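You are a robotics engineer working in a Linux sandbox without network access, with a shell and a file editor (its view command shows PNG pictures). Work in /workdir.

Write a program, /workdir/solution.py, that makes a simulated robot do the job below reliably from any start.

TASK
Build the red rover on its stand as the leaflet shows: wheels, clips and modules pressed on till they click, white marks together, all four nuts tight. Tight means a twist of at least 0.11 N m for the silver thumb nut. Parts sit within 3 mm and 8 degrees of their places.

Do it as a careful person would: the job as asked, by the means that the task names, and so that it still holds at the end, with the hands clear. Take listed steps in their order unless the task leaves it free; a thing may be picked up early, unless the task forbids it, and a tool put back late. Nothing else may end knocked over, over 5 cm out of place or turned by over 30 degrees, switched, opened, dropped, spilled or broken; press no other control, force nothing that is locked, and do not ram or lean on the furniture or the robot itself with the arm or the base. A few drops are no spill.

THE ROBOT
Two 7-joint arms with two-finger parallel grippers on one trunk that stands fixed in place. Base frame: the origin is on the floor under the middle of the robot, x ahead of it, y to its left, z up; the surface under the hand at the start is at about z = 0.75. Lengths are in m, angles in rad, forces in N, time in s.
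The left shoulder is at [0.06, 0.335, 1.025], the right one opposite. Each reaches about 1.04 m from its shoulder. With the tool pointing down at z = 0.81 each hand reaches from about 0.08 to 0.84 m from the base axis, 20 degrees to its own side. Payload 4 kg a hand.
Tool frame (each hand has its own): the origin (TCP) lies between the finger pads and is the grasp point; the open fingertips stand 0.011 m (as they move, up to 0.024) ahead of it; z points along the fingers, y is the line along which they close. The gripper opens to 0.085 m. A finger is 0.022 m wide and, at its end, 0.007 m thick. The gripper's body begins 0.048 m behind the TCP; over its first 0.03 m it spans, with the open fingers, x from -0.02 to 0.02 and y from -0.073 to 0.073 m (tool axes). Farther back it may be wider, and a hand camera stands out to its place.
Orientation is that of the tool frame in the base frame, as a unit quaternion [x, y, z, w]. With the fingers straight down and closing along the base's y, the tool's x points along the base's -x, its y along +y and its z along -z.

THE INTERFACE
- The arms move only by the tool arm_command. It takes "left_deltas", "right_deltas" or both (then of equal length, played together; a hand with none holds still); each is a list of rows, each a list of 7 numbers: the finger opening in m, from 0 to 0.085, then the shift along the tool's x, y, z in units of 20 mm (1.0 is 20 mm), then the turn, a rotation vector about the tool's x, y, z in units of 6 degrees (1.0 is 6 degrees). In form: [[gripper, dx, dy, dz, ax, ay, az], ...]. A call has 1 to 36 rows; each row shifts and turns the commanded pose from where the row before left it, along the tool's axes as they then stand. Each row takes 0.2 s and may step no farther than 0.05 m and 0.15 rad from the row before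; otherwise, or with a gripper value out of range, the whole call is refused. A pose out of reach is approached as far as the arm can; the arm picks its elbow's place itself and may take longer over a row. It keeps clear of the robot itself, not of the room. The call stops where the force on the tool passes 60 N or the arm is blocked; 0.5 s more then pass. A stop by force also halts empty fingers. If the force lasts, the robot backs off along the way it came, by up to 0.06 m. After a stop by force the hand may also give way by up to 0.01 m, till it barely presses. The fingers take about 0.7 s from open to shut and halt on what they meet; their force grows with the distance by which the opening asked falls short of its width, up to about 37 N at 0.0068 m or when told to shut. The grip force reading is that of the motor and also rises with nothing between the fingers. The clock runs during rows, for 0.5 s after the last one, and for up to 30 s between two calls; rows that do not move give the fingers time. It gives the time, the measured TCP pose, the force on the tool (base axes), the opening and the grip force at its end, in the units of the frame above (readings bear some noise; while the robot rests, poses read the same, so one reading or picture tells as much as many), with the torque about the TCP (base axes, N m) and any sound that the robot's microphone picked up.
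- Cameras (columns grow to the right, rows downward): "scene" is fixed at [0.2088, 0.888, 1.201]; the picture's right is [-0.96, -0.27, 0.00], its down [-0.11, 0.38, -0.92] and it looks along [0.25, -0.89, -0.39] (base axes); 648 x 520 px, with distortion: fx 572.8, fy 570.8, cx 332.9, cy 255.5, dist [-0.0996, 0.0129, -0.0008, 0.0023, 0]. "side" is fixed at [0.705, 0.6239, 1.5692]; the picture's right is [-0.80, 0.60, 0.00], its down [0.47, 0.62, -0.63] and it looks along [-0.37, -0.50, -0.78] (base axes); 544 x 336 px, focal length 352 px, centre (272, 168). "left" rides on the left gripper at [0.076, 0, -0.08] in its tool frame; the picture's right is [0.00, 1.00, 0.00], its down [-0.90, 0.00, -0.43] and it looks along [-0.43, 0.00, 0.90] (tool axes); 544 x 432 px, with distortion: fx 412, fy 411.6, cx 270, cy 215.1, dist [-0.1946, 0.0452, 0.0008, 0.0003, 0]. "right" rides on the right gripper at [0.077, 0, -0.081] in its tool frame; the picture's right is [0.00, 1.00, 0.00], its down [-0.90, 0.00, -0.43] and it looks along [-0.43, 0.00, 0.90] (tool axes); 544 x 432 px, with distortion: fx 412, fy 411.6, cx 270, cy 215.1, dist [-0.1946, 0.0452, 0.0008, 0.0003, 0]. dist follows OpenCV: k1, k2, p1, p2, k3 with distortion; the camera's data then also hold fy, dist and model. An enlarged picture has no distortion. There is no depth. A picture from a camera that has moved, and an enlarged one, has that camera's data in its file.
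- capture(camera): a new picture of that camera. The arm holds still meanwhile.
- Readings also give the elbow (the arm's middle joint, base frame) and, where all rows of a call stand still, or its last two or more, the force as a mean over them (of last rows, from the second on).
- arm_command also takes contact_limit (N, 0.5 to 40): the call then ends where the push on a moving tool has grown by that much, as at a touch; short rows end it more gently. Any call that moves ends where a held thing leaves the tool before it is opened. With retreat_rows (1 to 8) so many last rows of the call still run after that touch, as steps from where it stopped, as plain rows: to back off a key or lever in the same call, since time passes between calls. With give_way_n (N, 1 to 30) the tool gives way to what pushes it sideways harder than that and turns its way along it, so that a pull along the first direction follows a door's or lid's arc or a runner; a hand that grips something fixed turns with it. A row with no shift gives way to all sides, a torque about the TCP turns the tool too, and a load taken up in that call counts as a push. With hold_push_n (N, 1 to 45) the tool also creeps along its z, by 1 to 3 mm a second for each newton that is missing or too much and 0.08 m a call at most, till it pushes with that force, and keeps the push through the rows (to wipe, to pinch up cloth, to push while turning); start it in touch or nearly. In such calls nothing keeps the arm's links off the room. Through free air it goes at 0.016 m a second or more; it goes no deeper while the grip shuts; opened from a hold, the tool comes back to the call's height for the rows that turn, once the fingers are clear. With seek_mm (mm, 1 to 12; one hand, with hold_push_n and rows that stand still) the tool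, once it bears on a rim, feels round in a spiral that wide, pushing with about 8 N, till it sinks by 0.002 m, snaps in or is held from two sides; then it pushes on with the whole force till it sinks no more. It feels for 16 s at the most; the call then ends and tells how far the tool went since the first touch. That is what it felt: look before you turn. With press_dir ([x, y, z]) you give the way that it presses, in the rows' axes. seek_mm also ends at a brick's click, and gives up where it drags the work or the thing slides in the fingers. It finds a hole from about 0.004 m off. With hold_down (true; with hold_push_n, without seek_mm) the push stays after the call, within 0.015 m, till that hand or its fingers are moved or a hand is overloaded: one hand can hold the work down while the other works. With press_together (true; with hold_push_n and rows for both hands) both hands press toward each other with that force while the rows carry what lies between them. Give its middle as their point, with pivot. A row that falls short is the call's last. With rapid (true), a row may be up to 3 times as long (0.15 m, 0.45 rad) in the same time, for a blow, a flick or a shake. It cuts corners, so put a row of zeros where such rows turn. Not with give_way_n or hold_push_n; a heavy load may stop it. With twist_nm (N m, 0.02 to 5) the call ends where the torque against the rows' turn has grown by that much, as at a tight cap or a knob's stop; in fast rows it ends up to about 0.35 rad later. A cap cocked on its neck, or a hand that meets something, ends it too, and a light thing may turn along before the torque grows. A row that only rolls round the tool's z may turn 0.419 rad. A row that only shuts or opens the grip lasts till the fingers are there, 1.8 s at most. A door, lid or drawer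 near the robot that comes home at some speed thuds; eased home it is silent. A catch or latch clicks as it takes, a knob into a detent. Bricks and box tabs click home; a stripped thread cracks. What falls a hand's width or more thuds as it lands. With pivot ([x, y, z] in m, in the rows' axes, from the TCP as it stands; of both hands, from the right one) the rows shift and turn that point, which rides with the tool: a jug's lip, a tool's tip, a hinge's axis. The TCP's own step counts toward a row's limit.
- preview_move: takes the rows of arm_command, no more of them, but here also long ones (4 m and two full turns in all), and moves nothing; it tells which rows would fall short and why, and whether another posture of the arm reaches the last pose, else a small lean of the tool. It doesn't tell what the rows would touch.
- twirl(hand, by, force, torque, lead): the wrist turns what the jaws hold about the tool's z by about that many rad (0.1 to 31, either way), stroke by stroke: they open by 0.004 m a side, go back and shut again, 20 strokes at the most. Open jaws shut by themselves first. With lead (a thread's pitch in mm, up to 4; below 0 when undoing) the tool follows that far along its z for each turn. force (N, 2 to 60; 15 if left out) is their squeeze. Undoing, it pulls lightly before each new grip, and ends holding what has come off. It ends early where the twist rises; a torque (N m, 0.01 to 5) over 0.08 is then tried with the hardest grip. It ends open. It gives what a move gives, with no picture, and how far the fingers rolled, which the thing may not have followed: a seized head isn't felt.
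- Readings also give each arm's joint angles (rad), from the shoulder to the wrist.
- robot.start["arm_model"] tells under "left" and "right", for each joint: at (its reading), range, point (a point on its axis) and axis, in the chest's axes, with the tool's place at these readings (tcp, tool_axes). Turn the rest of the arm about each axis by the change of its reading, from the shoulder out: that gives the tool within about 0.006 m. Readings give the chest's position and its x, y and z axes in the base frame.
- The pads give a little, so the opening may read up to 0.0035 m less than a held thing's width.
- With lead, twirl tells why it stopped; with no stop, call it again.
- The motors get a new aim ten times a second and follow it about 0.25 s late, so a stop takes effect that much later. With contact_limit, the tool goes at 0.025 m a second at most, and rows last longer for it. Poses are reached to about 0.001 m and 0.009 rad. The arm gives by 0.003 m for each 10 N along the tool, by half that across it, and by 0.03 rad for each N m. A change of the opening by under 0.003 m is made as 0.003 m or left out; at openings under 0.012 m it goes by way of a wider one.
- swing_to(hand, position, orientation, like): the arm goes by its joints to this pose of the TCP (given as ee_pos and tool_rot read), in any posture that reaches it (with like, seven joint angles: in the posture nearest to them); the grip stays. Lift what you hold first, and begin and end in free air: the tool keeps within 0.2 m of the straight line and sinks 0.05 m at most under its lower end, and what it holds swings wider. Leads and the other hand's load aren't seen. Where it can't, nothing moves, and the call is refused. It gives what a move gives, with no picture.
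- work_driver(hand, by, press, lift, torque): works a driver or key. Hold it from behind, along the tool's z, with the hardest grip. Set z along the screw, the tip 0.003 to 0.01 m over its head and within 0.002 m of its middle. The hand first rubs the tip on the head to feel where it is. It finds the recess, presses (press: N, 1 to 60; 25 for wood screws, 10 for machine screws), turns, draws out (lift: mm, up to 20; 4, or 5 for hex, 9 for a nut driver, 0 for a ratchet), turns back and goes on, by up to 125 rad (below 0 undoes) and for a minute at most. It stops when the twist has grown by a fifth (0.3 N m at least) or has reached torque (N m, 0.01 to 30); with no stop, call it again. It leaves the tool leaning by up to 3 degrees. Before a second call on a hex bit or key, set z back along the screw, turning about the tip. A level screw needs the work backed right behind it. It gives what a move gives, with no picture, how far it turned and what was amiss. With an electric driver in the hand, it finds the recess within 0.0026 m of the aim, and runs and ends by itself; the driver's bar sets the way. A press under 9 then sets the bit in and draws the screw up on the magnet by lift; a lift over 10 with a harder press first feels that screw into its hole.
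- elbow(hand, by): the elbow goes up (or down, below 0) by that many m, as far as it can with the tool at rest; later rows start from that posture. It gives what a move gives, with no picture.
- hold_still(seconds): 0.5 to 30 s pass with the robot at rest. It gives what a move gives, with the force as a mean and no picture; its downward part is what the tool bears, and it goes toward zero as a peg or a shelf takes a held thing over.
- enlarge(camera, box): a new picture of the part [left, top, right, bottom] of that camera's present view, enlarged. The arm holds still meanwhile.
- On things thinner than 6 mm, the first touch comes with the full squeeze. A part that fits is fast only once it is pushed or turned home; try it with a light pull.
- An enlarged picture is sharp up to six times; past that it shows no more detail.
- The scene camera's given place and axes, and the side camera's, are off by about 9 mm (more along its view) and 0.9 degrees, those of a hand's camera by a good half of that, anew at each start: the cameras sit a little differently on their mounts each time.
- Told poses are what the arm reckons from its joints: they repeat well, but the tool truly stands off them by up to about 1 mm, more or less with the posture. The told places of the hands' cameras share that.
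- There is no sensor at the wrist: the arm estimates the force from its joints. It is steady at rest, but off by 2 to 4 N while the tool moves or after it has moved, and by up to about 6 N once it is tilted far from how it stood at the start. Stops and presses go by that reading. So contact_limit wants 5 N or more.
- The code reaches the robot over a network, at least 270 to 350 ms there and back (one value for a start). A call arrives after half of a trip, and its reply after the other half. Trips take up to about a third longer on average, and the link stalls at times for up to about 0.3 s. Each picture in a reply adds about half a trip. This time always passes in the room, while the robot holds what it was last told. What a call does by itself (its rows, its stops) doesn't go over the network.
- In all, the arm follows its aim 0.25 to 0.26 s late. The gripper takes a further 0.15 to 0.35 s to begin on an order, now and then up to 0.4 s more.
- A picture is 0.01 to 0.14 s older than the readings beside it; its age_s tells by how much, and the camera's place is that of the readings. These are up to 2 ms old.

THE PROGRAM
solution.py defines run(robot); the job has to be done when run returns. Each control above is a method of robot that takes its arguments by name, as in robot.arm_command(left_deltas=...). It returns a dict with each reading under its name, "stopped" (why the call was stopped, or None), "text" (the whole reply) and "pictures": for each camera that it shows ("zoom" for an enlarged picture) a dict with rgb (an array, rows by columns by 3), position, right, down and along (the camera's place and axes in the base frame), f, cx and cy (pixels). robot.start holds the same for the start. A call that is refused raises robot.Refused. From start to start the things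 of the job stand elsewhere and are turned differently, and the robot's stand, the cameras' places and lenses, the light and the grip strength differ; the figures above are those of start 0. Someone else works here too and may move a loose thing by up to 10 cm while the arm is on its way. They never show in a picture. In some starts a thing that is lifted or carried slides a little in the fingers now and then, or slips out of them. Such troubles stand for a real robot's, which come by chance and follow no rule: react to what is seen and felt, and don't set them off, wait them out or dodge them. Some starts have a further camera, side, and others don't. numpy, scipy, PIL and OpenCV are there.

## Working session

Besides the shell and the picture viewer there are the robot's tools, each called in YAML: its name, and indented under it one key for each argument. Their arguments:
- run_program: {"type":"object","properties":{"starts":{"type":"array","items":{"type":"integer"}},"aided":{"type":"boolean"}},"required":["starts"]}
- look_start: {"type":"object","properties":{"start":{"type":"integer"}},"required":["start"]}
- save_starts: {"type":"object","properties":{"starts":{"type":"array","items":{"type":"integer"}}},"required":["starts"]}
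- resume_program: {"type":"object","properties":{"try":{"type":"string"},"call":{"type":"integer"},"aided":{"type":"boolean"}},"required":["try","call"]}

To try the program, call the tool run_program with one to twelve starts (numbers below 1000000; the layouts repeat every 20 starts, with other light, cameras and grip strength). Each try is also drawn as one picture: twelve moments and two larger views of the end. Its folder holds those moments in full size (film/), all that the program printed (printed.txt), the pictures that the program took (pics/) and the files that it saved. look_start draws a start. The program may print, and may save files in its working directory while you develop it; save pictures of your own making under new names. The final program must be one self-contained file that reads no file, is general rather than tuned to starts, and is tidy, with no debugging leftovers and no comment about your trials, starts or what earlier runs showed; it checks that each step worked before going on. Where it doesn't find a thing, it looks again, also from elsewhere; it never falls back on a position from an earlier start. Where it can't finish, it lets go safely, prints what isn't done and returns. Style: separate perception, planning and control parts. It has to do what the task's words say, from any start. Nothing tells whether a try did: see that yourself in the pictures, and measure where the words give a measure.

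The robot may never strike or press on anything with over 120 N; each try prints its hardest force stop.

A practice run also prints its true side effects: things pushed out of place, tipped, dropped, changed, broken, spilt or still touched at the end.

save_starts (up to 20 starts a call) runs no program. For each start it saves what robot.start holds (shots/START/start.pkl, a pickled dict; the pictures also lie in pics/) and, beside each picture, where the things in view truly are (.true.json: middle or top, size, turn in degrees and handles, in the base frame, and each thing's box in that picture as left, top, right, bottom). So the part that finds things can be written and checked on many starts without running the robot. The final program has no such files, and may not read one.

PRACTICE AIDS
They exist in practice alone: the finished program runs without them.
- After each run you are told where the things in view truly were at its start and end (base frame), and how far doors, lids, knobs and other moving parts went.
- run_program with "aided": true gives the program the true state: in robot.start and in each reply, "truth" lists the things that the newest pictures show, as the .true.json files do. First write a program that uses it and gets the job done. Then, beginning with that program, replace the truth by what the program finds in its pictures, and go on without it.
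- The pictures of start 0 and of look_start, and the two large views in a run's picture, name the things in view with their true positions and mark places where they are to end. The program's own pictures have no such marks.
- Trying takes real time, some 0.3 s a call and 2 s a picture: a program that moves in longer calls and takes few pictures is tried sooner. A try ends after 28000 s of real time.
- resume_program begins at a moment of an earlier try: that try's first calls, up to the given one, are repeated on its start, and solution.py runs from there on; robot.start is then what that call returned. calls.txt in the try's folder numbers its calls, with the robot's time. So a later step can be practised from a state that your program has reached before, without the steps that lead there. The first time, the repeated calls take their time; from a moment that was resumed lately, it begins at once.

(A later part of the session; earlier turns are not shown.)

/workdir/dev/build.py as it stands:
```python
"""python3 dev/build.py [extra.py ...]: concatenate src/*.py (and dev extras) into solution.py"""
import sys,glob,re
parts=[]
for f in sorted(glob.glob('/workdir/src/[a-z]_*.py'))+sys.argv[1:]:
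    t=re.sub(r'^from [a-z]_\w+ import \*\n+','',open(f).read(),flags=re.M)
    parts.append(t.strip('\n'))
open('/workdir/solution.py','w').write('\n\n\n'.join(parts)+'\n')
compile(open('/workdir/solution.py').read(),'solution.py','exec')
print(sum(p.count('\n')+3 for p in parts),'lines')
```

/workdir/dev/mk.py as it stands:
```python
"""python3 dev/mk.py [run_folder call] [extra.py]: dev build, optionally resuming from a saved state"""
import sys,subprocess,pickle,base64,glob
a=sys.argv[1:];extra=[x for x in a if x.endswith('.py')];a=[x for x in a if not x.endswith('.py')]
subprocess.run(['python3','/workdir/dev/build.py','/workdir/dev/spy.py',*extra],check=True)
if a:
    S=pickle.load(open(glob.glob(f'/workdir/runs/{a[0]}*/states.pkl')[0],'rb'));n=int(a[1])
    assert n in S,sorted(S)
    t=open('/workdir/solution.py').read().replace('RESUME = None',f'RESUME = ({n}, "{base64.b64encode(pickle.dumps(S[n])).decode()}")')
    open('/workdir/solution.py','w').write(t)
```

```bash
cd /workdir && export OMP_NUM_THREADS=1 && cat dev/e1.py && cat dev/t15.py && python3 dev/mk.py dev/e1.py && cd dev && time python3 smoke.py 9 0.1 | tail -15
```

```text
FAILS = 10
"""offline planning of the whole build on the detected poses"""
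from dv import *
def bench_of(n):
    F=pickle.load(open(f'/workdir/dev/seen{n}.pkl','rb'));b=Bench(F[-1])
    for p,T in zip(b.parts,F): p.T=T
    b.leaflet=F[-2]
    st=pickle.load(open(f'/workdir/shots/{n%20}/start.pkl','rb'))
    chains=[Chain(st['arm_model'][s],pose(st['chest position'],np.transpose(st['chest axes']))) for s in('right','left')]
    return b,chains
def tl(T): return '%.0f'%(math.acos(min(1,-T[2,2]))/DEG)+('^' if T[2,0]>.1 else 'v' if T[2,0]<-.1 else '')
def parkpose(ch): return pose([0.3,0.55*ch.side,1.1],upright_tool((-100 if ch.side>0 else -170)*DEG))
def routes(b,P,m):
    ch,hc=P.chains[m.hand],P.chains[1-m.hand];out=[];name=m.part.kind.name[:5]
    def way(c,A,B,rel,w,load=None): return route(c,A,c.solve(A)[0][0],B,rel,w,load)
    A=m.start@m.grip;rel=P.relief(b.things())
    if not way(ch,parkpose(ch),shifted(A,HOVER*Z),rel,.085): out.append('NOPICK '+name)
    things=b.things(but=m.part);rel=P.relief(things);load=apply(inv(m.grip),m.part.kind.solid.skin(5*MM));tool=m.goal@m.grip
    B=shifted(tool,.04*Z) if not m.seat else shifted(tool,.03*Z-b.chassis[:3,:3]@m.seat.way*(RUN_UP+m.seat.depth))
    if not way(ch,A,B,rel,m.width,load): out.append('NOCARRY '+name)
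    if not way(ch,shifted(tool,HOVER*Z),parkpose(ch),P.relief(things+[(m.part.kind.solid,m.goal)]),.085): out.append('NOPARK '+name)
    if m.seat and m.seat.steadied:
        hand=hand_solids(m.width,B)+hand_solids(m.width,tool);T=(P.holding_poses(hc,hand)+[None])[0]
        if T is None: out.append('NOHOLD '+name)
        else:
            rel=P.relief(things+hand)
            if not way(hc,parkpose(hc),shifted(T,HOVER*Z),rel,0): out.append('NOHOLDWAY '+name)
            if not way(hc,shifted(T,HOVER*Z),parkpose(hc),rel,0): out.append('NOHOLDBACK '+name)
    return out
def fill(b,P,step,out,brief=True):
    for k in range(12):
        seats=[s for s in step if not b.filling(s)]
        if not seats: return True
        t=time.time();m=P.next_move(seats)
        if m.cost==math.inf:
            out.append('FAIL '+seats[0].kind.name)
            p=next(p for p in b.loose() if p.kind is seats[0].kind);p.T,p.seat=b.place_of(seats[0]),seats[0];continue
        if not brief or m.cost>4.5 or not m.seat: out.append(f"{m.part.kind.name[:5]}{'' if m.seat else '*'} {'RL'[m.hand]} {m.cost:.1f} w{m.width/MM:.0f} {tl(m.start@m.grip)}>{tl(m.goal@m.grip)}"+(f" ({time.time()-t:.0f}s)" if time.time()-t>8 else ''))
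        out+=routes(b,P,m)
        m.part.T,m.part.seat=(b.place_of(m.seat) if m.seat else m.goal),m.seat
    out.append('LOOP')
if __name__=='__main__':
  for n in map(int,sys.argv[1:]):
    b,chains=bench_of(n);P=Planner(b,chains);out=[];t0=time.time()
    for step in leaflet_steps(): fill(b,P,step,out)
    print(n,'%.0fs'%(time.time()-t0),' | '.join(out),flush=True)
  import resource;print('peak',resource.getrusage(resource.RUSAGE_SELF).ru_maxrss/1e3)
2820 lines
The rover is built.
real	0m50.086s
user	0m45.647s
sys	0m0.445s
```

```bash
cd /workdir && cat src/i_builder.py
```

```text
from h_scout import *


# ======================================================================================
# Control: putting a held part into its seat
# ======================================================================================

class Fitting:
    """Brings the part in an arm's fingers to its seat and makes it fast there."""

    TOUCH, LIGHT_PUSH, PUSHES, HOLD_DOWN = 10, 12, (22, 34, 45), 40
    HOME, ENTERED, NEARLY_ENTERED, OVERRUN, SIDESTEP = 2 * MM, 2.8 * MM, 4.8 * MM, -5 * MM, 1.5 * MM
    ON_THREAD, PITCH_MM, RUN_DOWN, TIGHT, SQUEEZE = 6.5 * MM, 0.8, 30, 0.2, 15

    def __init__(self, scout, arm, move):
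        self.scout, self.arm, self.helper, self.load = scout, arm, scout.other(arm), arm.load
        self.seat, self.grip, self.opening = move.seat, move.grip, move.openings[1]
        self.feeling, self.sidestep = False, np.zeros(3)
        self.way = scout.bench.chassis[:3, :3] @ move.seat.way
        self.begun = scout.bench.has_entered(move.seat, move.start)
        self.goal = scout.bench.nearest_place(move.seat, move.start) if self.begun else move.goal

    @property
    def tool(self):
        """Where the hand stands when the part is home."""
        return shifted(self.goal @ inv(self.load.T), self.sidestep)

    @property
    def entry(self):
        return shifted(self.tool, -self.way * (RUN_UP + self.seat.depth))

    @property
    def missing(self):
        return (self.tool[:3, 3] - self.arm.T[:3, 3]) @ self.way

    @property
    def astray(self):
        return np.linalg.norm(cross(self.tool[:3, 3] - self.arm.T[:3, 3], self.way)) > self.NEARLY_ENTERED

    def carry_out(self):
        """A part that was taken up in its seat may be fast there, so it is not lifted off first."""
        if not self.begun:
            self.arm.travel(shifted(self.entry, 0.03 * Z), self.scout.relief())
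        if not (self.begun and self.seat.fixing == SCREWED):
            with self.chassis_held() if self.seat.steadied else contextlib.nullcontext():
                self.insert()
        if self.seat.fixing == SCREWED:
            self.tighten()

    def insert(self):
        """The first try goes by sight alone; the later ones also feel for the opening, or try beside it."""
        arm, go_in = self.arm, {LAID: self.lay, PRESSED: self.press, SCREWED: self.set_on_thread}[self.seat.fixing]
        arm.clicked = False
        if self.begun and go_in():
            return
        sidesteps = [step * axis for axis in self.seat.beside or [0 * X] for step in (self.SIDESTEP, -self.SIDESTEP)]
        for attempt, sidestep in enumerate([0 * X, 0 * X, *sidesteps]):
            self.feeling, self.sidestep = attempt > 0 and not self.seat.beside, self.scout.bench.chassis[:3, :3] @ sidestep
            if self.begun or attempt:
                self.draw_back()
            else:
                self.line_up()
            self.line_up()
            if go_in():
                return
            if arm.popped:
                break
        self.draw_back()
        raise Setback(f"the {self.seat.kind.name} would not go in")

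    def draw_back(self):
        self.arm.move(shifted(self.arm.T, self.way * ((self.entry[:3, 3] - self.arm.T[:3, 3]) @ self.way)))

    @contextlib.contextmanager
    def chassis_held(self):
        """The other hand holds the rover down on its stand meanwhile."""
        helper, hand = self.helper, self.arm.solids() + hand_solids(self.arm.span, self.tool)
        try:
            goal = self.bring_helper(hand)
            try:
                helper.move(shifted(goal, -3 * MM * Z), contact_limit=self.TOUCH)
                helper.press(helper.aim(-Z - 0.35 * self.seat.sideways * self.way), self.HOLD_DOWN, 8, hold_down=True)
                yield
            finally:
                helper.relax()
                helper.rise(HOVER)
        finally:
            with contextlib.suppress(Setback):
                self.scout.park(helper, hand)

    def bring_helper(self, hand):
        """Bring the other hand's fingertips close over the rover's rear; returns the pose in which they touch it."""
        self.helper.set_fingers(0)
        for goal in self.scout.planner.holding_poses(self.helper.chain, hand):
            with contextlib.suppress(Setback):
                self.helper.travel(shifted(goal, HOVER * Z), self.scout.relief(hand))
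                if not self.helper.move(shifted(goal, 0.015 * Z)):
                    return goal
        raise Setback("the rover cannot be held down")

    def line_up(self):
        """Look at the held part and at its seat, and bring the one before the other."""
        arm, load = self.arm, self.load
        view = arm.capture()
        _, T = sight_held(self.seat.kind, arm.T @ load.T, view, arm.T, load.width)
        load.T = inv(arm.T) @ T
        self.goal = seen_seat(self.seat, self.goal, view, self.scout.bench,
                              [(self.seat.kind.solid, T), *self.helper.solids()])
        shift, angle = gap_between(arm.T, self.entry)
        if shift > 0.7 * MM or angle > 0.008:
            if arm.move(*([shifted(self.entry, 0.015 * Z)] if shift > 0.02 else []), self.entry):
                raise Setback(f"the {arm.side} arm was stopped before the seat")

    def within(self, depth):
        return self.missing < depth or self.arm.clicked

    def slide_in(self, depth):
        """Go on, with a light push where the part catches, till it is within `depth` of home or goes no farther."""
        arm, before = self.arm, math.inf
        while not (self.within(depth) or arm.popped) and self.missing < before - 2 * MM:
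            before = self.missing
            arm.move(shifted(arm.T, (self.missing + MM) * self.way), contact_limit=self.TOUCH)
            if not self.within(depth):
                arm.press(self.way, self.LIGHT_PUSH, 3)
                arm.relax()

    def feed(self, depth):
        """Slide the part in, feeling for the opening where it meets a rim."""
        self.slide_in(depth)
        for _ in range(2 * self.feeling):
            before = self.missing
            if self.within(depth) or self.arm.popped:
                break
            self.arm.press(self.way, self.LIGHT_PUSH, 3, seek_mm=3)
            self.arm.relax()
            if self.missing > before - MM:
                break
            self.slide_in(depth)
        return self.within(depth)

    def lay(self):
        return self.feed(self.HOME) and not self.astray

    def press(self):
        """Press the part on till it clicks; one that has done so before may have stayed fast."""
        arm, part = self.arm, self.load.part
        if self.feed(self.ENTERED) or self.missing < self.NEARLY_ENTERED:
            self.push()
        stayed = part.clicked and self.missing < self.HOME
        if not (arm.clicked or arm.popped or self.seat.sideways) and self.missing < self.ENTERED:
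            self.push_with_fingertips()
        part.clicked = arm.clicked or stayed
        if not (part.clicked or arm.load):
            arm.rise(HOVER)
            raise Setback(f"the {part.kind.name} did not click")
        return part.clicked

    def push(self):
        """Push ever harder till the part clicks, and once more should it spring out again."""
        arm = self.arm
        for _ in range(3):
            for force in self.PUSHES:
                if not (self.within(self.OVERRUN) or arm.popped):
                    arm.press(arm.aim(self.way), force, 6)
            arm.relax()
            if not (arm.clicked and arm.popped):
                return
            arm.clicked = arm.popped = False

    def push_with_fingertips(self):
        """Let go of the part, in case the fingers bear on something beside it, and push on its top."""
        arm, R, height = self.arm, self.arm.T[:3, :3], self.seat.kind.solid.tops(np.eye(4), [0], [0]).item()
        touch = fingertips_on(apply(self.goal, height * Z), R, 8 * MM * np.clip(-10 * R[2, 0], -1, 1))
        free = self.scout.relief().hand_room(0, touch)[0] >= 0
        arm.unload().T = self.goal
        self.load.T, self.sidestep = inv(touch) @ self.goal, np.zeros(3)
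        arm.set_fingers(self.opening)
        arm.rise(0.045)
        if free:
            arm.set_fingers(0)
            if not arm.move(shifted(touch, 8 * MM * Z), contact_limit=self.TOUCH):
                arm.move(touch, contact_limit=self.TOUCH)
                self.push()

    def set_on_thread(self):
        on = self.feed(self.ON_THREAD)
        self.arm.relax()
        return on

    def tighten(self):
        """Take the nut anew, squarely over its stud, and run it down till it takes the twist that makes it tight."""
        arm, square, rolled, resisted = self.arm, shifted(self.goal @ self.grip, -1.5 * MM * self.way), 0.0, 0
        arm.unload()
        arm.set_fingers(self.load.width + 8 * MM)
        while rolled < 2 * self.RUN_DOWN:
            upright = Rotation.align_vectors([square[:3, 2]], [arm.T[:3, 2]])[0].as_matrix() @ arm.T[:3, :3]
            arm.move(pose(square[:3, 3], upright))
            stopped, angle = arm.twirl(by=31, force=self.SQUEEZE, torque=self.TIGHT, lead=self.PITCH_MM)
            rolled, resisted = rolled + max(angle, 1), resisted + 1 if stopped and "torque asked" in stopped else 0
            if resisted > (rolled < self.RUN_DOWN):
                return
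            if arm.width < self.load.width:
                break
        arm.set_fingers(self.load.width + 8 * MM)
        arm.rise(HOVER)
        self.load.part.lose()
        raise Setback("the nut did not come tight")


# ======================================================================================
# Control: building the rover
# ======================================================================================

class Builder:
    TOUCH = 8
    MOVES_A_PART, SPARE_MOVES = 4, 8
    CLEAR, SEATED = 0.42, 0.25

    def __init__(self, robot):
        self.scout, self.steps = Scout(robot), leaflet_steps()

    @property
    def bench(self):
        return self.scout.bench

    def open_seats(self, step):
        return [seat for seat in step if not (self.bench and self.bench.filling(seat))]

    def build(self):
        if self.scout.planner is None:
            self.scout.survey()
        moves = collections.Counter()
        while step := next(filter(self.open_seats, self.steps), None):
            moves[step[0]] += 1
            if moves[step[0]] > self.MOVES_A_PART * len(step) + self.SPARE_MOVES:
                raise Setback(f"the {self.open_seats(step)[0].kind.name} could not be fitted")
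            try:
                self.advance(self.open_seats(step))
            except Setback as setback:
                self.report(setback)

    def report(self, setback):
        print(f"Trying again: {setback}.")

    def advance(self, seats):
        """Make one move toward filling these seats."""
        wanted = [part for part in self.bench.parts if not part.seat and any(seat.kind is part.kind for seat in seats)]
        for part in wanted:
            if part.T is None:
                self.scout.find_again(part, seats)
        move = self.scout.planner.next_move(seats)
        if move.cost == math.inf:
            for part in wanted:
                part.lose()
            raise Setback(f"no way was found to fit the {seats[0].kind.name}")
        arm = self.scout.arms[move.hand]
        self.scout.make_way(arm)
        if not move.width:
            self.drag(arm, move)
        elif self.pick(arm, move):
            arm.popped = False
            try:
                self.deliver(arm, move)
            except Setback as setback:
                if not isinstance(setback, Slipped):
                    move.part.failed_grips.append(move.grip)
                self.empty_hand(arm, move)
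                raise
            finally:
                if arm.popped:
                    self.doubt_nearest(move)

    def doubt_nearest(self, move):
        """Something has come loose near the move's goal: have what had clicked there pressed home again."""
        pressed = [part for part in self.bench.parts if part.seat and part.seat.fixing == PRESSED]
        pressed.sort(key=lambda part: np.linalg.norm(part.middle - move.goal[:3, 3]))
        for part in pressed[:2 if move.part.seat and move.seat.sideways else 1]:
            part.seat = None

    def pick(self, arm, move):
        """Take the part; False if it has turned out to lie otherwise than was planned for."""
        part, planned = move.part, move.start @ move.grip
        arm.set_fingers(FULLY_OPEN)
        arm.travel(shifted(planned, HOVER * Z), self.scout.relief())
        others = self.bench.things(but=part)
        score, found = sight(part.kind, move.start, arm.capture(), self.bench, others)
        if score < BELIEVED:
            self.bench.letdowns.append((part.kind, part.T))
        if score < (BELIEVED if part.sought else self.CLEAR):
            part.lose()
            raise Setback(f"the {part.kind.name} is not where it was")
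        part.T, tool = found, found @ move.grip
        shift, angle = gap_between(planned, tool)
        if shift > 5 * MM or angle > 10 * DEG or self.scout.planner.relief(others).hand_room(move.openings[0], tool)[0] < 0:
            return False
        arm.set_fingers(move.openings[0])
        stopped = arm.move(shifted(tool, 0.05 * Z)) or arm.move(tool, contact_limit=self.TOUCH)
        if not stopped:
            arm.set_fingers(0)
        if stopped or not -3.5 * MM < arm.width - move.width < 2 * MM:
            part.failed_grips.append(move.grip)
            self.bench.letdowns.append((part.kind, found))
            arm.set_fingers(move.openings[0])
            arm.rise(HOVER)
            part.lose()
            raise Setback(f"the {part.kind.name} could not be gripped")
        held = inv(move.grip)
        arm.load = Load(part, nudged(held, twist_between(held, inv(arm.T) @ found) * [1, 0, 1, 0, 1, 0]), move.width)
        move.start = found
        part.take()
        return True

    def drag(self, arm, move):
        """Draw the part along under the fingertips; where it ends up has to be seen anew."""
        tool = move.start @ move.grip
        move.part.failed_grips.append(move.grip)
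        arm.set_fingers(0)
        arm.travel(shifted(tool, HOVER * Z), self.scout.relief())
        if not arm.move(shifted(tool, 0.015 * Z)) and arm.move(shifted(tool, -6 * MM * Z), contact_limit=self.TOUCH):
            arm.press(arm.aim(-Z), self.TOUCH, 3)
            arm.move(shifted(arm.T, (move.goal - move.start)[:3, 3]), contact_limit=2 * self.TOUCH)
            arm.relax()
        arm.rise(HOVER)
        move.part.lose()

    def deliver(self, arm, move):
        """Bring the held part to its seat, or to the spot where it is to be gripped anew."""
        if move.seat is None:
            self.put_down(arm, move.goal, move.openings[1])
        else:
            Fitting(self.scout, arm, move).carry_out()
            self.release(arm, move.openings[1])
            self.inspect(arm, move.part, move.seat)

    def put_down(self, arm, goal, opening):
        load = arm.load
        arm.travel(shifted(goal @ inv(load.T), 0.045 * Z), self.scout.relief())
        _, T = sight_held(load.part.kind, arm.T @ load.T, arm.capture(), arm.T, load.width)
        load.T = inv(arm.T) @ T
        tool = goal @ inv(load.T)
        arm.move(shifted(tool, 0.035 * Z), shifted(tool, -0.5 * MM * Z), contact_limit=self.TOUCH)
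        blocked = arm.T[2, 3] - tool[2, 3] > 6 * MM
        self.release(arm, opening)
        if blocked:
            load.part.lose()

    def release(self, arm, opening):
        if arm.load:
            arm.unload()
            arm.set_fingers(opening)
        arm.rise(HOVER)

    def empty_hand(self, arm, move):
        """After a setback, put the part back where it was taken from, unless it has fallen, to be looked at anew."""
        if not arm.load:
            return
        try:
            arm.rest(1)
            self.put_down(arm, move.start, move.openings[0])
        except Slipped:
            arm.unload()
            arm.rise(0.04)
        except Setback:
            self.let_go(arm)
        move.part.lose()

    def inspect(self, arm, part, seat):
        """Make sure by pictures that the part sits in its seat; one that has clicked or come tight is fast there."""
        arm.set_fingers(FULLY_OPEN)
        seen = self.shown_seated(part, seat, [arm.capture()]) or self.shown_seated(
            part, seat, self.scout.look_round(part.middle, 0.25, 30, (0, -180)))
        if not seen and seat.fixing == LAID:
            part.lose()
            raise Setback(f"the {part.kind.name} is not in its seat")
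        if not seen:
            print(f"The {part.kind.name} is fast, but the pictures do not show it well.")
        part.T, part.seat = self.bench.place_of(seat), seat

    def shown_seated(self, part, seat, views):
        if not views:
            return False
        self.bench.shift_tray(tray_motion(views, self.bench))
        return seen_in_seat(seat, views, self.bench, self.bench.things(but=part))[0] > self.SEATED

    def finish(self):
        """Leave both hands empty and clear of the work, and say what is left to do."""
        for arm in sorted(self.scout.arms, key=lambda arm: arm.load is None):
            try:
                if arm.load:
                    self.let_go(arm)
                self.scout.park(arm)
            except Setback as setback:
                print(f"The {arm.side} hand is not parked: {setback}.")
        missing = [seat.kind.name for step in self.steps for seat in self.open_seats(step)]
        print("Not fitted: " + ", ".join(missing) + "." if missing else "The rover is built.")

    def let_go(self, arm):
        """Lower the held part onto whatever is under it and open the fingers."""
        opening = min(FULLY_OPEN, arm.load.width + 8 * MM)
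        with contextlib.suppress(Slipped):
            arm.move(shifted(arm.T, (self.bench.ground(arm.T[:3, 3]) - arm.T[2, 3]) * Z), contact_limit=self.TOUCH)
        self.release(arm, opening)


def run(robot):
    builder = Builder(robot)
    try:
        builder.build()
    except Setback as setback:
        print(f"Giving up: {setback}.")
    builder.finish()
```

```bash
cd /workdir && cat src/f_grips.py
```

```text
from e_kinematics import *


# ======================================================================================
# Planning: grips, and which part goes where next
# ======================================================================================

HOVER = 0.075
STEEPEST_TILT = 62 * DEG
APPROACH_GAPS = {6 * MM: 0.0, 3 * MM: 0.5}
RELEASE_GAPS = {4 * MM: 0.0, 2.5 * MM: 0.2}
TWIRL_GAPS = {4.5 * MM: 0.0}
RUN_UP, OVERTRAVEL = 4 * MM, 10 * MM
GOOD_ENOUGH, DETOUR, AWKWARD = 2.0, 2.5, 11.0


def fingertips_on(point, R, offset):
    """The pose, turned as R, in which the shut fingertips bear on a point so far along x from their middle."""
    return pose(point - R @ [offset, 0, fingertip(0)], R)


def room_cost(rooms):
    return np.where(rooms < 1, np.inf, np.interp(rooms, [1, 2, 4, 7, 12], [1.5, 0.7, 0.25, 0.08, 0]))


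class Grips:
    """Ways to hold a part: tool poses in its frame, the widths held and how poor each hold is.

    Grips of one family differ only in where the pads sit.
    """

    def __init__(self, poses, widths, costs, families):
        self.poses, self.widths, self.costs, self.families = map(np.array, (poses, widths, costs, families))

    @classmethod
    @functools.cache
    def of(cls, kind):
        rows = []
        for family, ((axis, *spans), angle) in enumerate(itertools.product(kind.faces, np.arange(0, 360, 15) * DEG)):
            closing, (u, v) = np.eye(3)[axis], np.delete(np.eye(3), axis, 0)
            ahead = math.cos(angle) * u + math.sin(angle) * v
            width = np.ptp(spans[axis]) * MM
            for tip, cost in cls.pad_places(spans, closing, ahead, kind.solid.radius < 0.015):
                for sign in (-1, 1):
                    R = np.c_[cross(sign * closing, ahead), sign * closing, ahead]
                    rows.append((pose(tip - fingertip(width) * ahead, R), width, cost, 2 * family + (sign > 0)))
        return cls(*zip(*rows))

    @staticmethod
    def pad_places(spans, closing, ahead, small):
        """Where the middle of the fingertips may stand on a pair of faces, and how poor a hold that is.

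        A small part may also be held by a corner of the pads.
        """
        lines = [np.linspace(*span, 1 if across else 15) * MM for span, across in zip(spans, closing)]
        middle, aside = np.mean(spans, 1) * MM, cross(closing, ahead)
        patch = np.stack(np.meshgrid(*lines), -1).reshape(-1, 3) - middle
        along, across = patch @ ahead, patch @ aside
        tips = np.arange(along.min() + 4 * MM, min(along.max() + 4 * MM, along.min() + 30 * MM), 2.5 * MM)
        reach = max(int(np.abs(across).max() / (5 * MM)), 2 * small)
        places = np.array(list(itertools.product(tips, 4 * MM * np.arange(-reach, reach + 1))))
        inset = np.minimum(places[:, :1] - along, PAD_HALF_WIDTH - np.abs(across - places[:, 1:]))
        covered = (inset > 0).sum(1) + 1e-9
        centres = (inset > 0) @ patch / covered[:, None]
        costs = (1.5 * ramp(inset.max(1), 7 * MM, 3 * MM) ** 2 + (1 - covered / covered.max()) ** 2
                 + 0.5 * (np.linalg.norm(centres * (1 - closing), axis=1) / 0.02) ** 2 + (places[:, 1] / 0.025) ** 2)
        return [(middle + tip * ahead + offset * aside, cost)
                for (tip, offset), cost, bite in zip(places, costs, inset.max(1)) if bite > 3.5 * MM and cost < 2.2]


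class Holds:
    """How well each arm can hold a part at one pose by each grip; worked out on demand."""

    def __init__(self, kind, T, relief, chains, gaps, seat=None, berths=(None, None)):
        self.kind, self.relief, self.chains, self.gaps = kind, relief, chains, gaps
        self.seat, self.berths, self.grips = seat, berths, Grips.of(kind)
        self.T, self.poses = T, kind.squared(T) @ kind.twins
        self.tools = self.poses[:, None] @ self.grips.poses
        self.possible = (self.tools[..., 2, 2] < -math.cos(STEEPEST_TILT)) & (np.abs(self.tools[..., 2, 1]) < 0.6)
        self.screwed = seat is not None and seat.fixing == SCREWED
        if seat is not None and seat.sideways:
            self.possible &= self.grips.poses[:, 2, 2] < -0.6
        if self.screwed:
            self.possible &= (self.grips.poses[:, 2, 2] < -0.99) & (np.hypot(*self.grips.poses[:, :2, 3].T) < 2 * MM)
        self.pending = self.possible.copy()
        self.costs = np.full((len(chains), *self.possible.shape), np.inf)
        self.openings = np.zeros(self.possible.shape)

    def fit_costs(self, tools, width):
        """The cost of the tight places round the hand at these poses, and the best opening for each."""
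        itself = Relief([(self.kind.solid, self.T)])
        rooms = self.relief.hand_room(width, tools)
        if self.seat is not None and self.seat.fixing == PRESSED:
            way = (self.T @ inv(self.seat.T))[:3, :3] @ self.seat.way
            rooms = np.minimum(rooms, self.relief.hand_room(width, pose(-way * (self.seat.depth + RUN_UP)) @ tools)
                               if self.seat.sideways else self.relief.body_room(pose(way * OVERTRAVEL) @ tools))
        costs, openings = np.full(len(tools), np.inf), np.zeros(len(tools))
        for gap, penalty in self.gaps.items():
            opening = min(FULLY_OPEN, width + 2 * gap)
            left = np.flatnonzero(room_cost(rooms) + penalty < costs)
            trial = room_cost(np.minimum(rooms[left], self.relief.hand_room(opening, tools[left]))) + penalty
            left, trial = left[trial < costs[left]], trial[trial < costs[left]]
            free = itself.hand_room(opening, tools[left]) >= 1
            costs[left[free]], openings[left[free]] = trial[free], opening
        return costs, openings

    def best(self, wanted):
        """For each arm and each wanted grip, the least cost over the part's like turns."""
        for width in np.unique(self.grips.widths[(self.pending & wanted).any(0)]):
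            chosen = self.pending & wanted & (self.grips.widths == width)
            fits = np.full(chosen.shape, np.inf)
            fits[chosen], self.openings[chosen] = self.fit_costs(self.tools[chosen], width)
            self.pending &= ~chosen
            if self.screwed:
                fits[:] = fits.max(0)
            chosen &= np.isfinite(fits)
            tools = self.tools[chosen]
            lean = 0.6 * (np.arccos(np.minimum(1, -tools[:, 2, 2])) / (45 * DEG)) ** 2 + 4 * tools[:, 2, 1] ** 2
            for costs, chain, berth in zip(self.costs, self.chains, self.berths):
                crowding = (self.seat is not None and self.seat.steadied) & (tools[:, 1, 2] * chain.side > 0.25)
                if berth is not None:
                    crowding |= berth.hand_room(width, tools) < WIDE_BERTH
                costs[chosen] = fits[chosen] + lean + np.where(crowding, np.inf, self.strains(chain, chosen))
        return np.where(wanted, self.costs.min(1), np.inf)

    def strains(self, chain, chosen):
        """The arm's strain at and over the chosen holds; one of each family stands for the rest."""
        twins, grips = np.nonzero(chosen)
        _, first, member = np.unique(np.c_[twins, self.grips.families[grips]], axis=0,
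                                     return_index=True, return_inverse=True)
        tools = self.tools[twins[first], grips[first]]
        strain = chain.solve(tools)[1]
        tools[:, 2, 3] += HOVER
        within = np.isfinite(strain)
        strain[within] = np.maximum(strain[within], chain.solve(tools[within])[1])
        return strain[member.ravel()]

    def shortlist(self):
        """The few best usable grips of each family."""
        totals = self.best(self.possible.any(0)).min(0) + self.grips.costs
        listed = np.zeros(len(totals), bool)
        for family in np.unique(self.grips.families[np.isfinite(totals)]):
            members = np.flatnonzero((self.grips.families == family) & np.isfinite(totals))
            listed[members[np.argsort(totals[members])[:4]]] = True
        return listed

    @property
    def choice(self):
        """In how many ways the part can be held."""
        return len(np.unique(self.grips.families[self.shortlist]))


@dataclass(eq=False)
class Move:
    """One arm takes a part by one grip from `start` to `goal`, which is a seat or a free spot.

    With no `width` to hold, the part is drawn along under the shut fingertips.
    """
    cost: float = math.inf
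    part: Part = None
    hand: int = 0
    grip: np.ndarray = None
    width: float = 0.0
    openings: tuple = ()
    start: np.ndarray = None
    goal: np.ndarray = None
    seat: Seat = None


def cheapest(moves):
    return min(moves, key=lambda move: move.cost, default=Move())


def first_possible(moves):
    return next((move for move in moves if move.cost < math.inf), Move())


class Planner:
    def __init__(self, bench, chains):
        self.bench, self.chains = bench, chains

    def relief(self, things):
        return Relief([(TRAY_FLOOR, self.bench.tray), *things], self.bench.tray[2, 3] + BENCH_LEVEL * MM)

    def surroundings(self, part, tidied=False):
        """The relief round a part that is being moved; if `tidied`, as it would be without the other loose parts."""
        things = self.bench.fixtures() if tidied else self.bench.things(but=part)
        return self.relief([*things, (LEAFLET_BERTH, self.bench.leaflet)])

    def taking(self, part, T, relief):
        return Holds(part.kind, T, relief, self.chains, APPROACH_GAPS)

    def leaving(self, part, T, relief):
        return Holds(part.kind, T, relief, self.chains, RELEASE_GAPS)

    def seating(self, seat, relief):
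        gaps = TWIRL_GAPS if seat.fixing == SCREWED else RELEASE_GAPS
        berths = self.helper_berths(seat) if seat.steadied and not seat.sideways else (None, None)
        return Holds(seat.kind, self.bench.place_of(seat), relief, self.chains, gaps, seat, berths)

    @functools.lru_cache(4)
    def helper_berths(self, seat):
        """For each arm, the space that it must leave to the other hand, which steadies the rover meanwhile."""
        over_seat = pose(self.bench.place_of(seat)[:3, 3], DOWN)
        holds = [[*self.holding_poses(chain, [(WRIST, over_seat)]), over_seat][0] for chain in self.chains[::-1]]
        return [Relief([placed for way in (X, Y, -X, -Y) for placed in hand_solids(0, shifted(T, Z + 6 * MM * way))])
                for T in holds]

    @staticmethod
    def transfer(part, source, target, wanted=True):
        """The best move from one set of holds to another."""
        wanted = wanted & source.possible.any(0) & target.possible.any(0)
        totals = source.best(wanted) + source.grips.costs
        totals = totals + target.best(wanted & np.isfinite(totals).any(0)) + part.grudges(source.grips.poses)
        hand, grip = np.unravel_index(totals.argmin(), totals.shape)
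        a, b = (holds.costs[hand, :, grip].argmin() for holds in (source, target))
        return Move(totals[hand, grip], part, hand, source.grips.poses[grip], source.grips.widths[grip],
                    (source.openings[a, grip], target.openings[b, grip]), source.poses[a], target.poses[b], target.seat)

    def free_spots(self, kind, relief):
        """Level places with room round them, the best first."""
        points = self.bench.lattice(0.01)
        local = apply(inv(self.bench.tray), points)
        cells = np.clip(np.round(points[..., :2] / MM).astype(int) - relief.corner, 0, relief.size - 1)
        free = ((relief.layers[-2][cells[..., 0], cells[..., 1]] < points[..., 2] + (relief.MARGINS[-2] + 1) * MM)
                & (local[..., 0] < BENCH_FRONT * MM - 0.03) & (np.abs(local[..., 1]) > 0.12))
        room = 0.01 * cv2.distanceTransform(np.pad(free, 1).astype(np.uint8), cv2.DIST_L2, 5)[1:-1, 1:-1]
        merit = np.minimum(room, 0.08) + 0.1 - 0.12 * np.linalg.norm(local[..., :2] * (1.5, 1), axis=-1)
        return [points[at] for at in peaks(merit * (room > kind.solid.radius + 0.005), 4, 0, 7)]

    def resting_poses(self, kind, spot):
        """Poses in which the part could be left at a spot, each with the cost of its unsteadiness."""
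        for rest in kind.rests:
            rolls = not kind.fold and abs(rest[2, 2]) < 0.99
            for T in kind.turns_of(rest, 30 * DEG):
                yield shifted(T, spot), 1.5 if rolls else 0.3 * (rest @ np.r_[kind.solid.middle, 1])[2] / 0.015

    def set_aside(self, part, source, relief, places, onward, any_grip=False):
        """The best move to one of these (pose, cost) places, with what `onward` says that the rest of the way costs."""
        moves = []
        for T, unsteady in places:
            move = self.transfer(part, source, self.leaving(part, T, relief), any_grip or source.shortlist)
            if move.cost < math.inf:
                move.cost += DETOUR + unsteady + onward(T)
                moves.append(move)
        return cheapest(moves)

    def staged(self, part, source, target, relief):
        """The first of two moves that bring the part to its seat."""
        def onward(T):
            return self.transfer(part, self.taking(part, T, relief), target, target.shortlist).cost

        best = Move()
        for spot in self.free_spots(part.kind, relief) if source.shortlist.any() and target.shortlist.any() else ():
            best = cheapest([best, self.set_aside(part, source, relief, self.resting_poses(part.kind, spot), onward)])
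            if best.cost < DETOUR + 2.5 * GOOD_ENOUGH:
                break
        return best

    def righting(self, part, source, relief):
        """A move that brings an overturned part nearer to its usual way of lying; it may be let go just over the ground."""
        def overturned(T):
            return part.kind.tipped(T, part.kind.rests[0])

        places = [(shifted(T, drop * Z), unsteady + drop / (2 * MM)) for spot in self.free_spots(part.kind, relief)[:3]
                  for T, unsteady in self.resting_poses(part.kind, spot) for drop in (0, 3.5 * MM)
                  if overturned(T) < overturned(part.T) - 30 * DEG]
        return self.set_aside(part, source, relief, places, overturned, any_grip=True)

    def freeing(self, part, source, relief):
        """A move out of a tight place, to where the part can be gripped in more ways."""
        def onward(T):
            choice = self.taking(part, T, relief).choice
            return 40 / choice if choice > 1.2 * source.choice else math.inf

        places = [place for spot in self.free_spots(part.kind, relief)[:2] for place in self.resting_poses(part.kind, spot)]
        return self.set_aside(part, source, relief, places, onward)

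    def slides(self, part):
        """The level shifts by which a part can slide from where it lies, the farthest for each direction."""
        solid, lifted = part.kind.solid, shifted(part.T, 1.5 * MM * Z)
        others = self.bench.things(but=part)
        least = [min(0, clearance(solid, lifted, *other, MM) - MM) for other in others]

        def free(shift):
            x, y, _ = apply(inv(self.bench.tray), part.middle + shift)
            return x < BENCH_FRONT * MM - 0.02 and abs(y) < 0.57 and all(
                clearance(solid, shifted(lifted, shift), *other, MM) >= gap for other, gap in zip(others, least))

        ways = [self.bench.tray[:3, :3] @ rot(angle * DEG * Z) @ X for angle in range(0, 360, 30)]
        paths = [list(itertools.takewhile(free, np.arange(5, 71, 5)[:, None] * MM * way)) for way in ways]
        return [path[-3:][0] for path in paths if len(path) > 4]

    @staticmethod
    def touches(part):
        """Poses in which the shut fingertips bear on the top of a part, and how poor a hold on it each is."""
        skin = apply(part.T, part.kind.solid.skin(2 * MM))
        top = skin[np.argmax(skin[:, 2] - 0.1 * np.linalg.norm((skin - part.middle)[:, :2], axis=1))]
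        options = np.array(list(itertools.product(range(0, 360, 15), (-15, 0, 8, 15, 25, 40), (-8, 0, 8))))
        tools = np.array([fingertips_on(top, upright_tool(yaw * DEG, tilt * DEG), x * MM) for yaw, tilt, x in options])
        clear = Relief([(part.kind.solid, part.T)]).hand_room(0, pose(2.5 * MM * Z) @ tools) >= 0
        return tools[clear], (np.abs(options[clear]) @ [0, 0.03, 0.03] + part.grudges(inv(part.T) @ tools[clear]))

    def dragging(self, part):
        """A move that draws a part which cannot be taken where it lies to where it can be gripped in more ways."""
        relief, bare = self.surroundings(part), self.relief(self.bench.things(but=part))
        tools, costs = self.touches(part)
        costs = costs + np.array([np.maximum(chain.solve(tools)[1], chain.solve(pose(HOVER * Z) @ tools)[1])
                                  for chain in self.chains])
        choice, moves = self.taking(part, part.T, relief).choice, []
        for shift in self.slides(part):
            rooms = np.min([bare.hand_room(0, pose(share * shift) @ tools) for share in np.linspace(0, 1, 8)], 0)
            totals, goal = costs + room_cost(rooms), shifted(part.T, shift)
            hand, index = np.unravel_index(totals.argmin(), totals.shape)
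            if totals.min() < math.inf and (wider := self.taking(part, goal, relief).choice) > 1.2 * choice:
                moves.append(Move(totals.min() + 40 / wider, part, hand, inv(part.T) @ tools[index], 0, (0, 0), part.T, goal))
        return cheapest(moves)

    def in_the_way(self, part, T, tools=(), opening=FULLY_OPEN):
        """The loose parts that hinder this part at T, or the hand at these poses."""
        near = [other for other in self.bench.loose(part) if np.linalg.norm(other.middle - T[:3, 3]) < 0.3]
        reliefs = [Relief([(other.kind.solid, other.T)]) for other in near]
        return [other for other, relief in zip(near, reliefs) if any(relief.hand_room(opening, tools) < 2)
                or relief.room(part.kind.solid.skin(4 * MM), T)[0] < 2]

    def seat_blockers(self, part, seat):
        goal = self.bench.place_of(seat)
        entry = shifted(goal, -self.bench.chassis[:3, :3] @ seat.way * (seat.depth + RUN_UP))
        return self.in_the_way(part, goal) + self.in_the_way(part, entry)

    def toward(self, seats, tidied=False):
        """The best move toward filling one of the seats."""
        best, tried = Move(), []
        for part in self.bench.loose():
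            entered = [seat for seat in seats if seat.kind is part.kind and self.bench.has_entered(seat, part.T)]
            fitting = entered or [seat for seat in seats if seat.kind is part.kind and not self.seat_blockers(part, seat)]
            if fitting:
                relief = self.surroundings(part, tidied)
                source = self.taking(part, part.T, relief)
            for seat in fitting:
                target = self.seating(seat, relief)
                tried += [] if entered else [(part, source, target, relief)]
                best = cheapest([best, self.transfer(part, source, target)])
                if best.cost < GOOD_ENOUGH:
                    return best
        for attempt in tried:
            if best.cost > DETOUR + 2.5 * GOOD_ENOUGH:
                best = cheapest([best, self.staged(*attempt)])
        for last_resort in (self.righting, self.freeing):
            if best.cost > AWKWARD:
                best = cheapest([best, *(last_resort(part, source, relief) for part, source, _, relief in tried if source.choice)])
        return best

    def blockers(self, seats):
        """The loose parts that hinder the filling of these seats."""
        blockers = [other for seat in seats for part in self.bench.loose() if part.kind is seat.kind
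                    for other in self.seat_blockers(part, seat)]
        wish = self.toward(seats, tidied=True)
        if wish.cost < math.inf:
            for T, opening in zip((wish.start, wish.goal), wish.openings):
                blockers += self.in_the_way(wish.part, T, [T @ wish.grip], opening)
        return list(dict.fromkeys(blockers))

    def clearing(self, part):
        """A move that takes a part well away from where it lies and from the rover."""
        relief = self.surroundings(part)
        source = self.taking(part, part.T, relief)
        spots = [spot for spot in self.free_spots(part.kind, relief)
                 if all(np.linalg.norm(spot - point) > 0.12 for point in (part.middle, self.bench.chassis[:3, 3]))]
        return first_possible(self.set_aside(part, source, relief, self.resting_poses(part.kind, spot),
                                             lambda T: part.kind.tipped(T, part.T)) for spot in spots)

    def holding_poses(self, chain, other_hand):
        """Where shut fingertips can bear on the rover's rear: the best pose for each way to lean from the other hand."""
        point = apply(self.bench.top()[1], CONTROLLER_SEAT * MM * X)
        leans = [rot(tilt * DEG * cross(Z, unit([back, chain.side, 0]))) for tilt in (15, 27) for back in (0, 1, 3)]
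        tools = np.array([backed_off(pose(point, lean @ upright_tool(yaw * DEG)), fingertip(0))
                          for lean in leans for yaw in range(0, 360, 30)])
        rooms = self.relief(self.bench.things()).hand_room(0, [shifted(T, 0.009 * Z) for T in tools])
        hovers = [shifted(T, HOVER * Z) for T in tools]
        costs = room_cost(rooms) + np.maximum(chain.solve(tools)[1], chain.solve(hovers)[1])
        costs[self.relief([*self.bench.things(), *other_hand]).hand_room(0, hovers) < WIDE_BERTH] = np.inf
        for index in np.flatnonzero(np.isfinite(costs)):
            cloud = apply(tools[index], np.vstack([BODY_CLOUD, finger_cloud(0)])[::9])
            cloud = np.vstack([cloud, cloud + HOVER * Z])
            gap = min(solid.distance(apply(inv(T), cloud)).min() for solid, T in other_hand)
            costs[index] += room_cost(gap / (8 * MM) - 1) + ramp(gap, 50 * MM, 30 * MM)
        tools, costs = tools.reshape(len(leans), -1, 4, 4), costs.reshape(len(leans), -1)
        return [tools[lean, costs[lean].argmin()] for lean in np.argsort(costs.min(1)) if np.isfinite(costs[lean].min())]

    def next_move(self, seats):
        self.helper_berths.cache_clear()
        move = self.toward(seats)
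        if move.cost < math.inf:
            return move
        blockers = self.blockers(seats)
        stuck = [part for part in self.bench.loose() if any(seat.kind is part.kind for seat in seats)]
        return first_possible(itertools.chain(map(self.clearing, blockers), map(self.dragging, stuck + blockers)))
```

```bash
cd /workdir/dev && export OMP_NUM_THREADS=1 && python3 build.py >/dev/null && (python3 t15.py 0 4 5 6 7 8 9 10 11 12 > /tmp/t15a.out 2>&1 & python3 t15.py 13 14 15 16 17 18 19 21 22 23 > /tmp/t15b.out 2>&1; wait); grep -c . /tmp/t15?.out; grep -h "FAIL\|NO[A-Z]\|LOOP\|Error\|peak" /tmp/t15?.out | cut -c1-400; cut -c1-12 /tmp/t15?.out | tr '\n' ';'
```

```text
Still running in the background as job /tmp/bash_jobs.1000/b6d033d24d57 (pid 12863).
```

```bash
cat /tmp/bash_jobs.1000/b6d033d24d57/rc 2>/dev/null; cat /tmp/bash_jobs.1000/b6d033d24d57/stdout; echo ---; cut -c1-14 /tmp/t15?.out | tr '\n' ';'; ps aux | grep -c "[t]15.py"
```

```text
0
/tmp/t15a.out:11
/tmp/t15b.out:11
peak 212.644
peak 214.624
0 49s motor ;4 62s motor*;5 65s motor*;6 92s motor ;7 114s motor;8 62s motor ;9 35s motor ;10 63s motor;11 47s motor;12 72s motor;peak 212.644;13 61s motor;14 48s motor;15 43s motor;16 45s motor;17 57s motor;18 48s motor;19 58s motor;21 29s motor;22 43s motor;23 34s motor;peak 214.624;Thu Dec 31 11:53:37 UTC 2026
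---
0 49s motor R ;4 62s motor* L;5 65s motor* R;6 92s motor L ;7 114s motor R;8 62s motor L ;9 35s motor R ;10 63s motor R;11 47s motor L;12 72s motor* ;peak 212.644;13 61s motor R;14 48s motor R;15 43s motor L;16 45s motor R;17 57s motor* ;18 48s motor R;19 58s motor L;21 29s motor R;22 43s motor* ;23 34s motor L;peak 214.624;0
```

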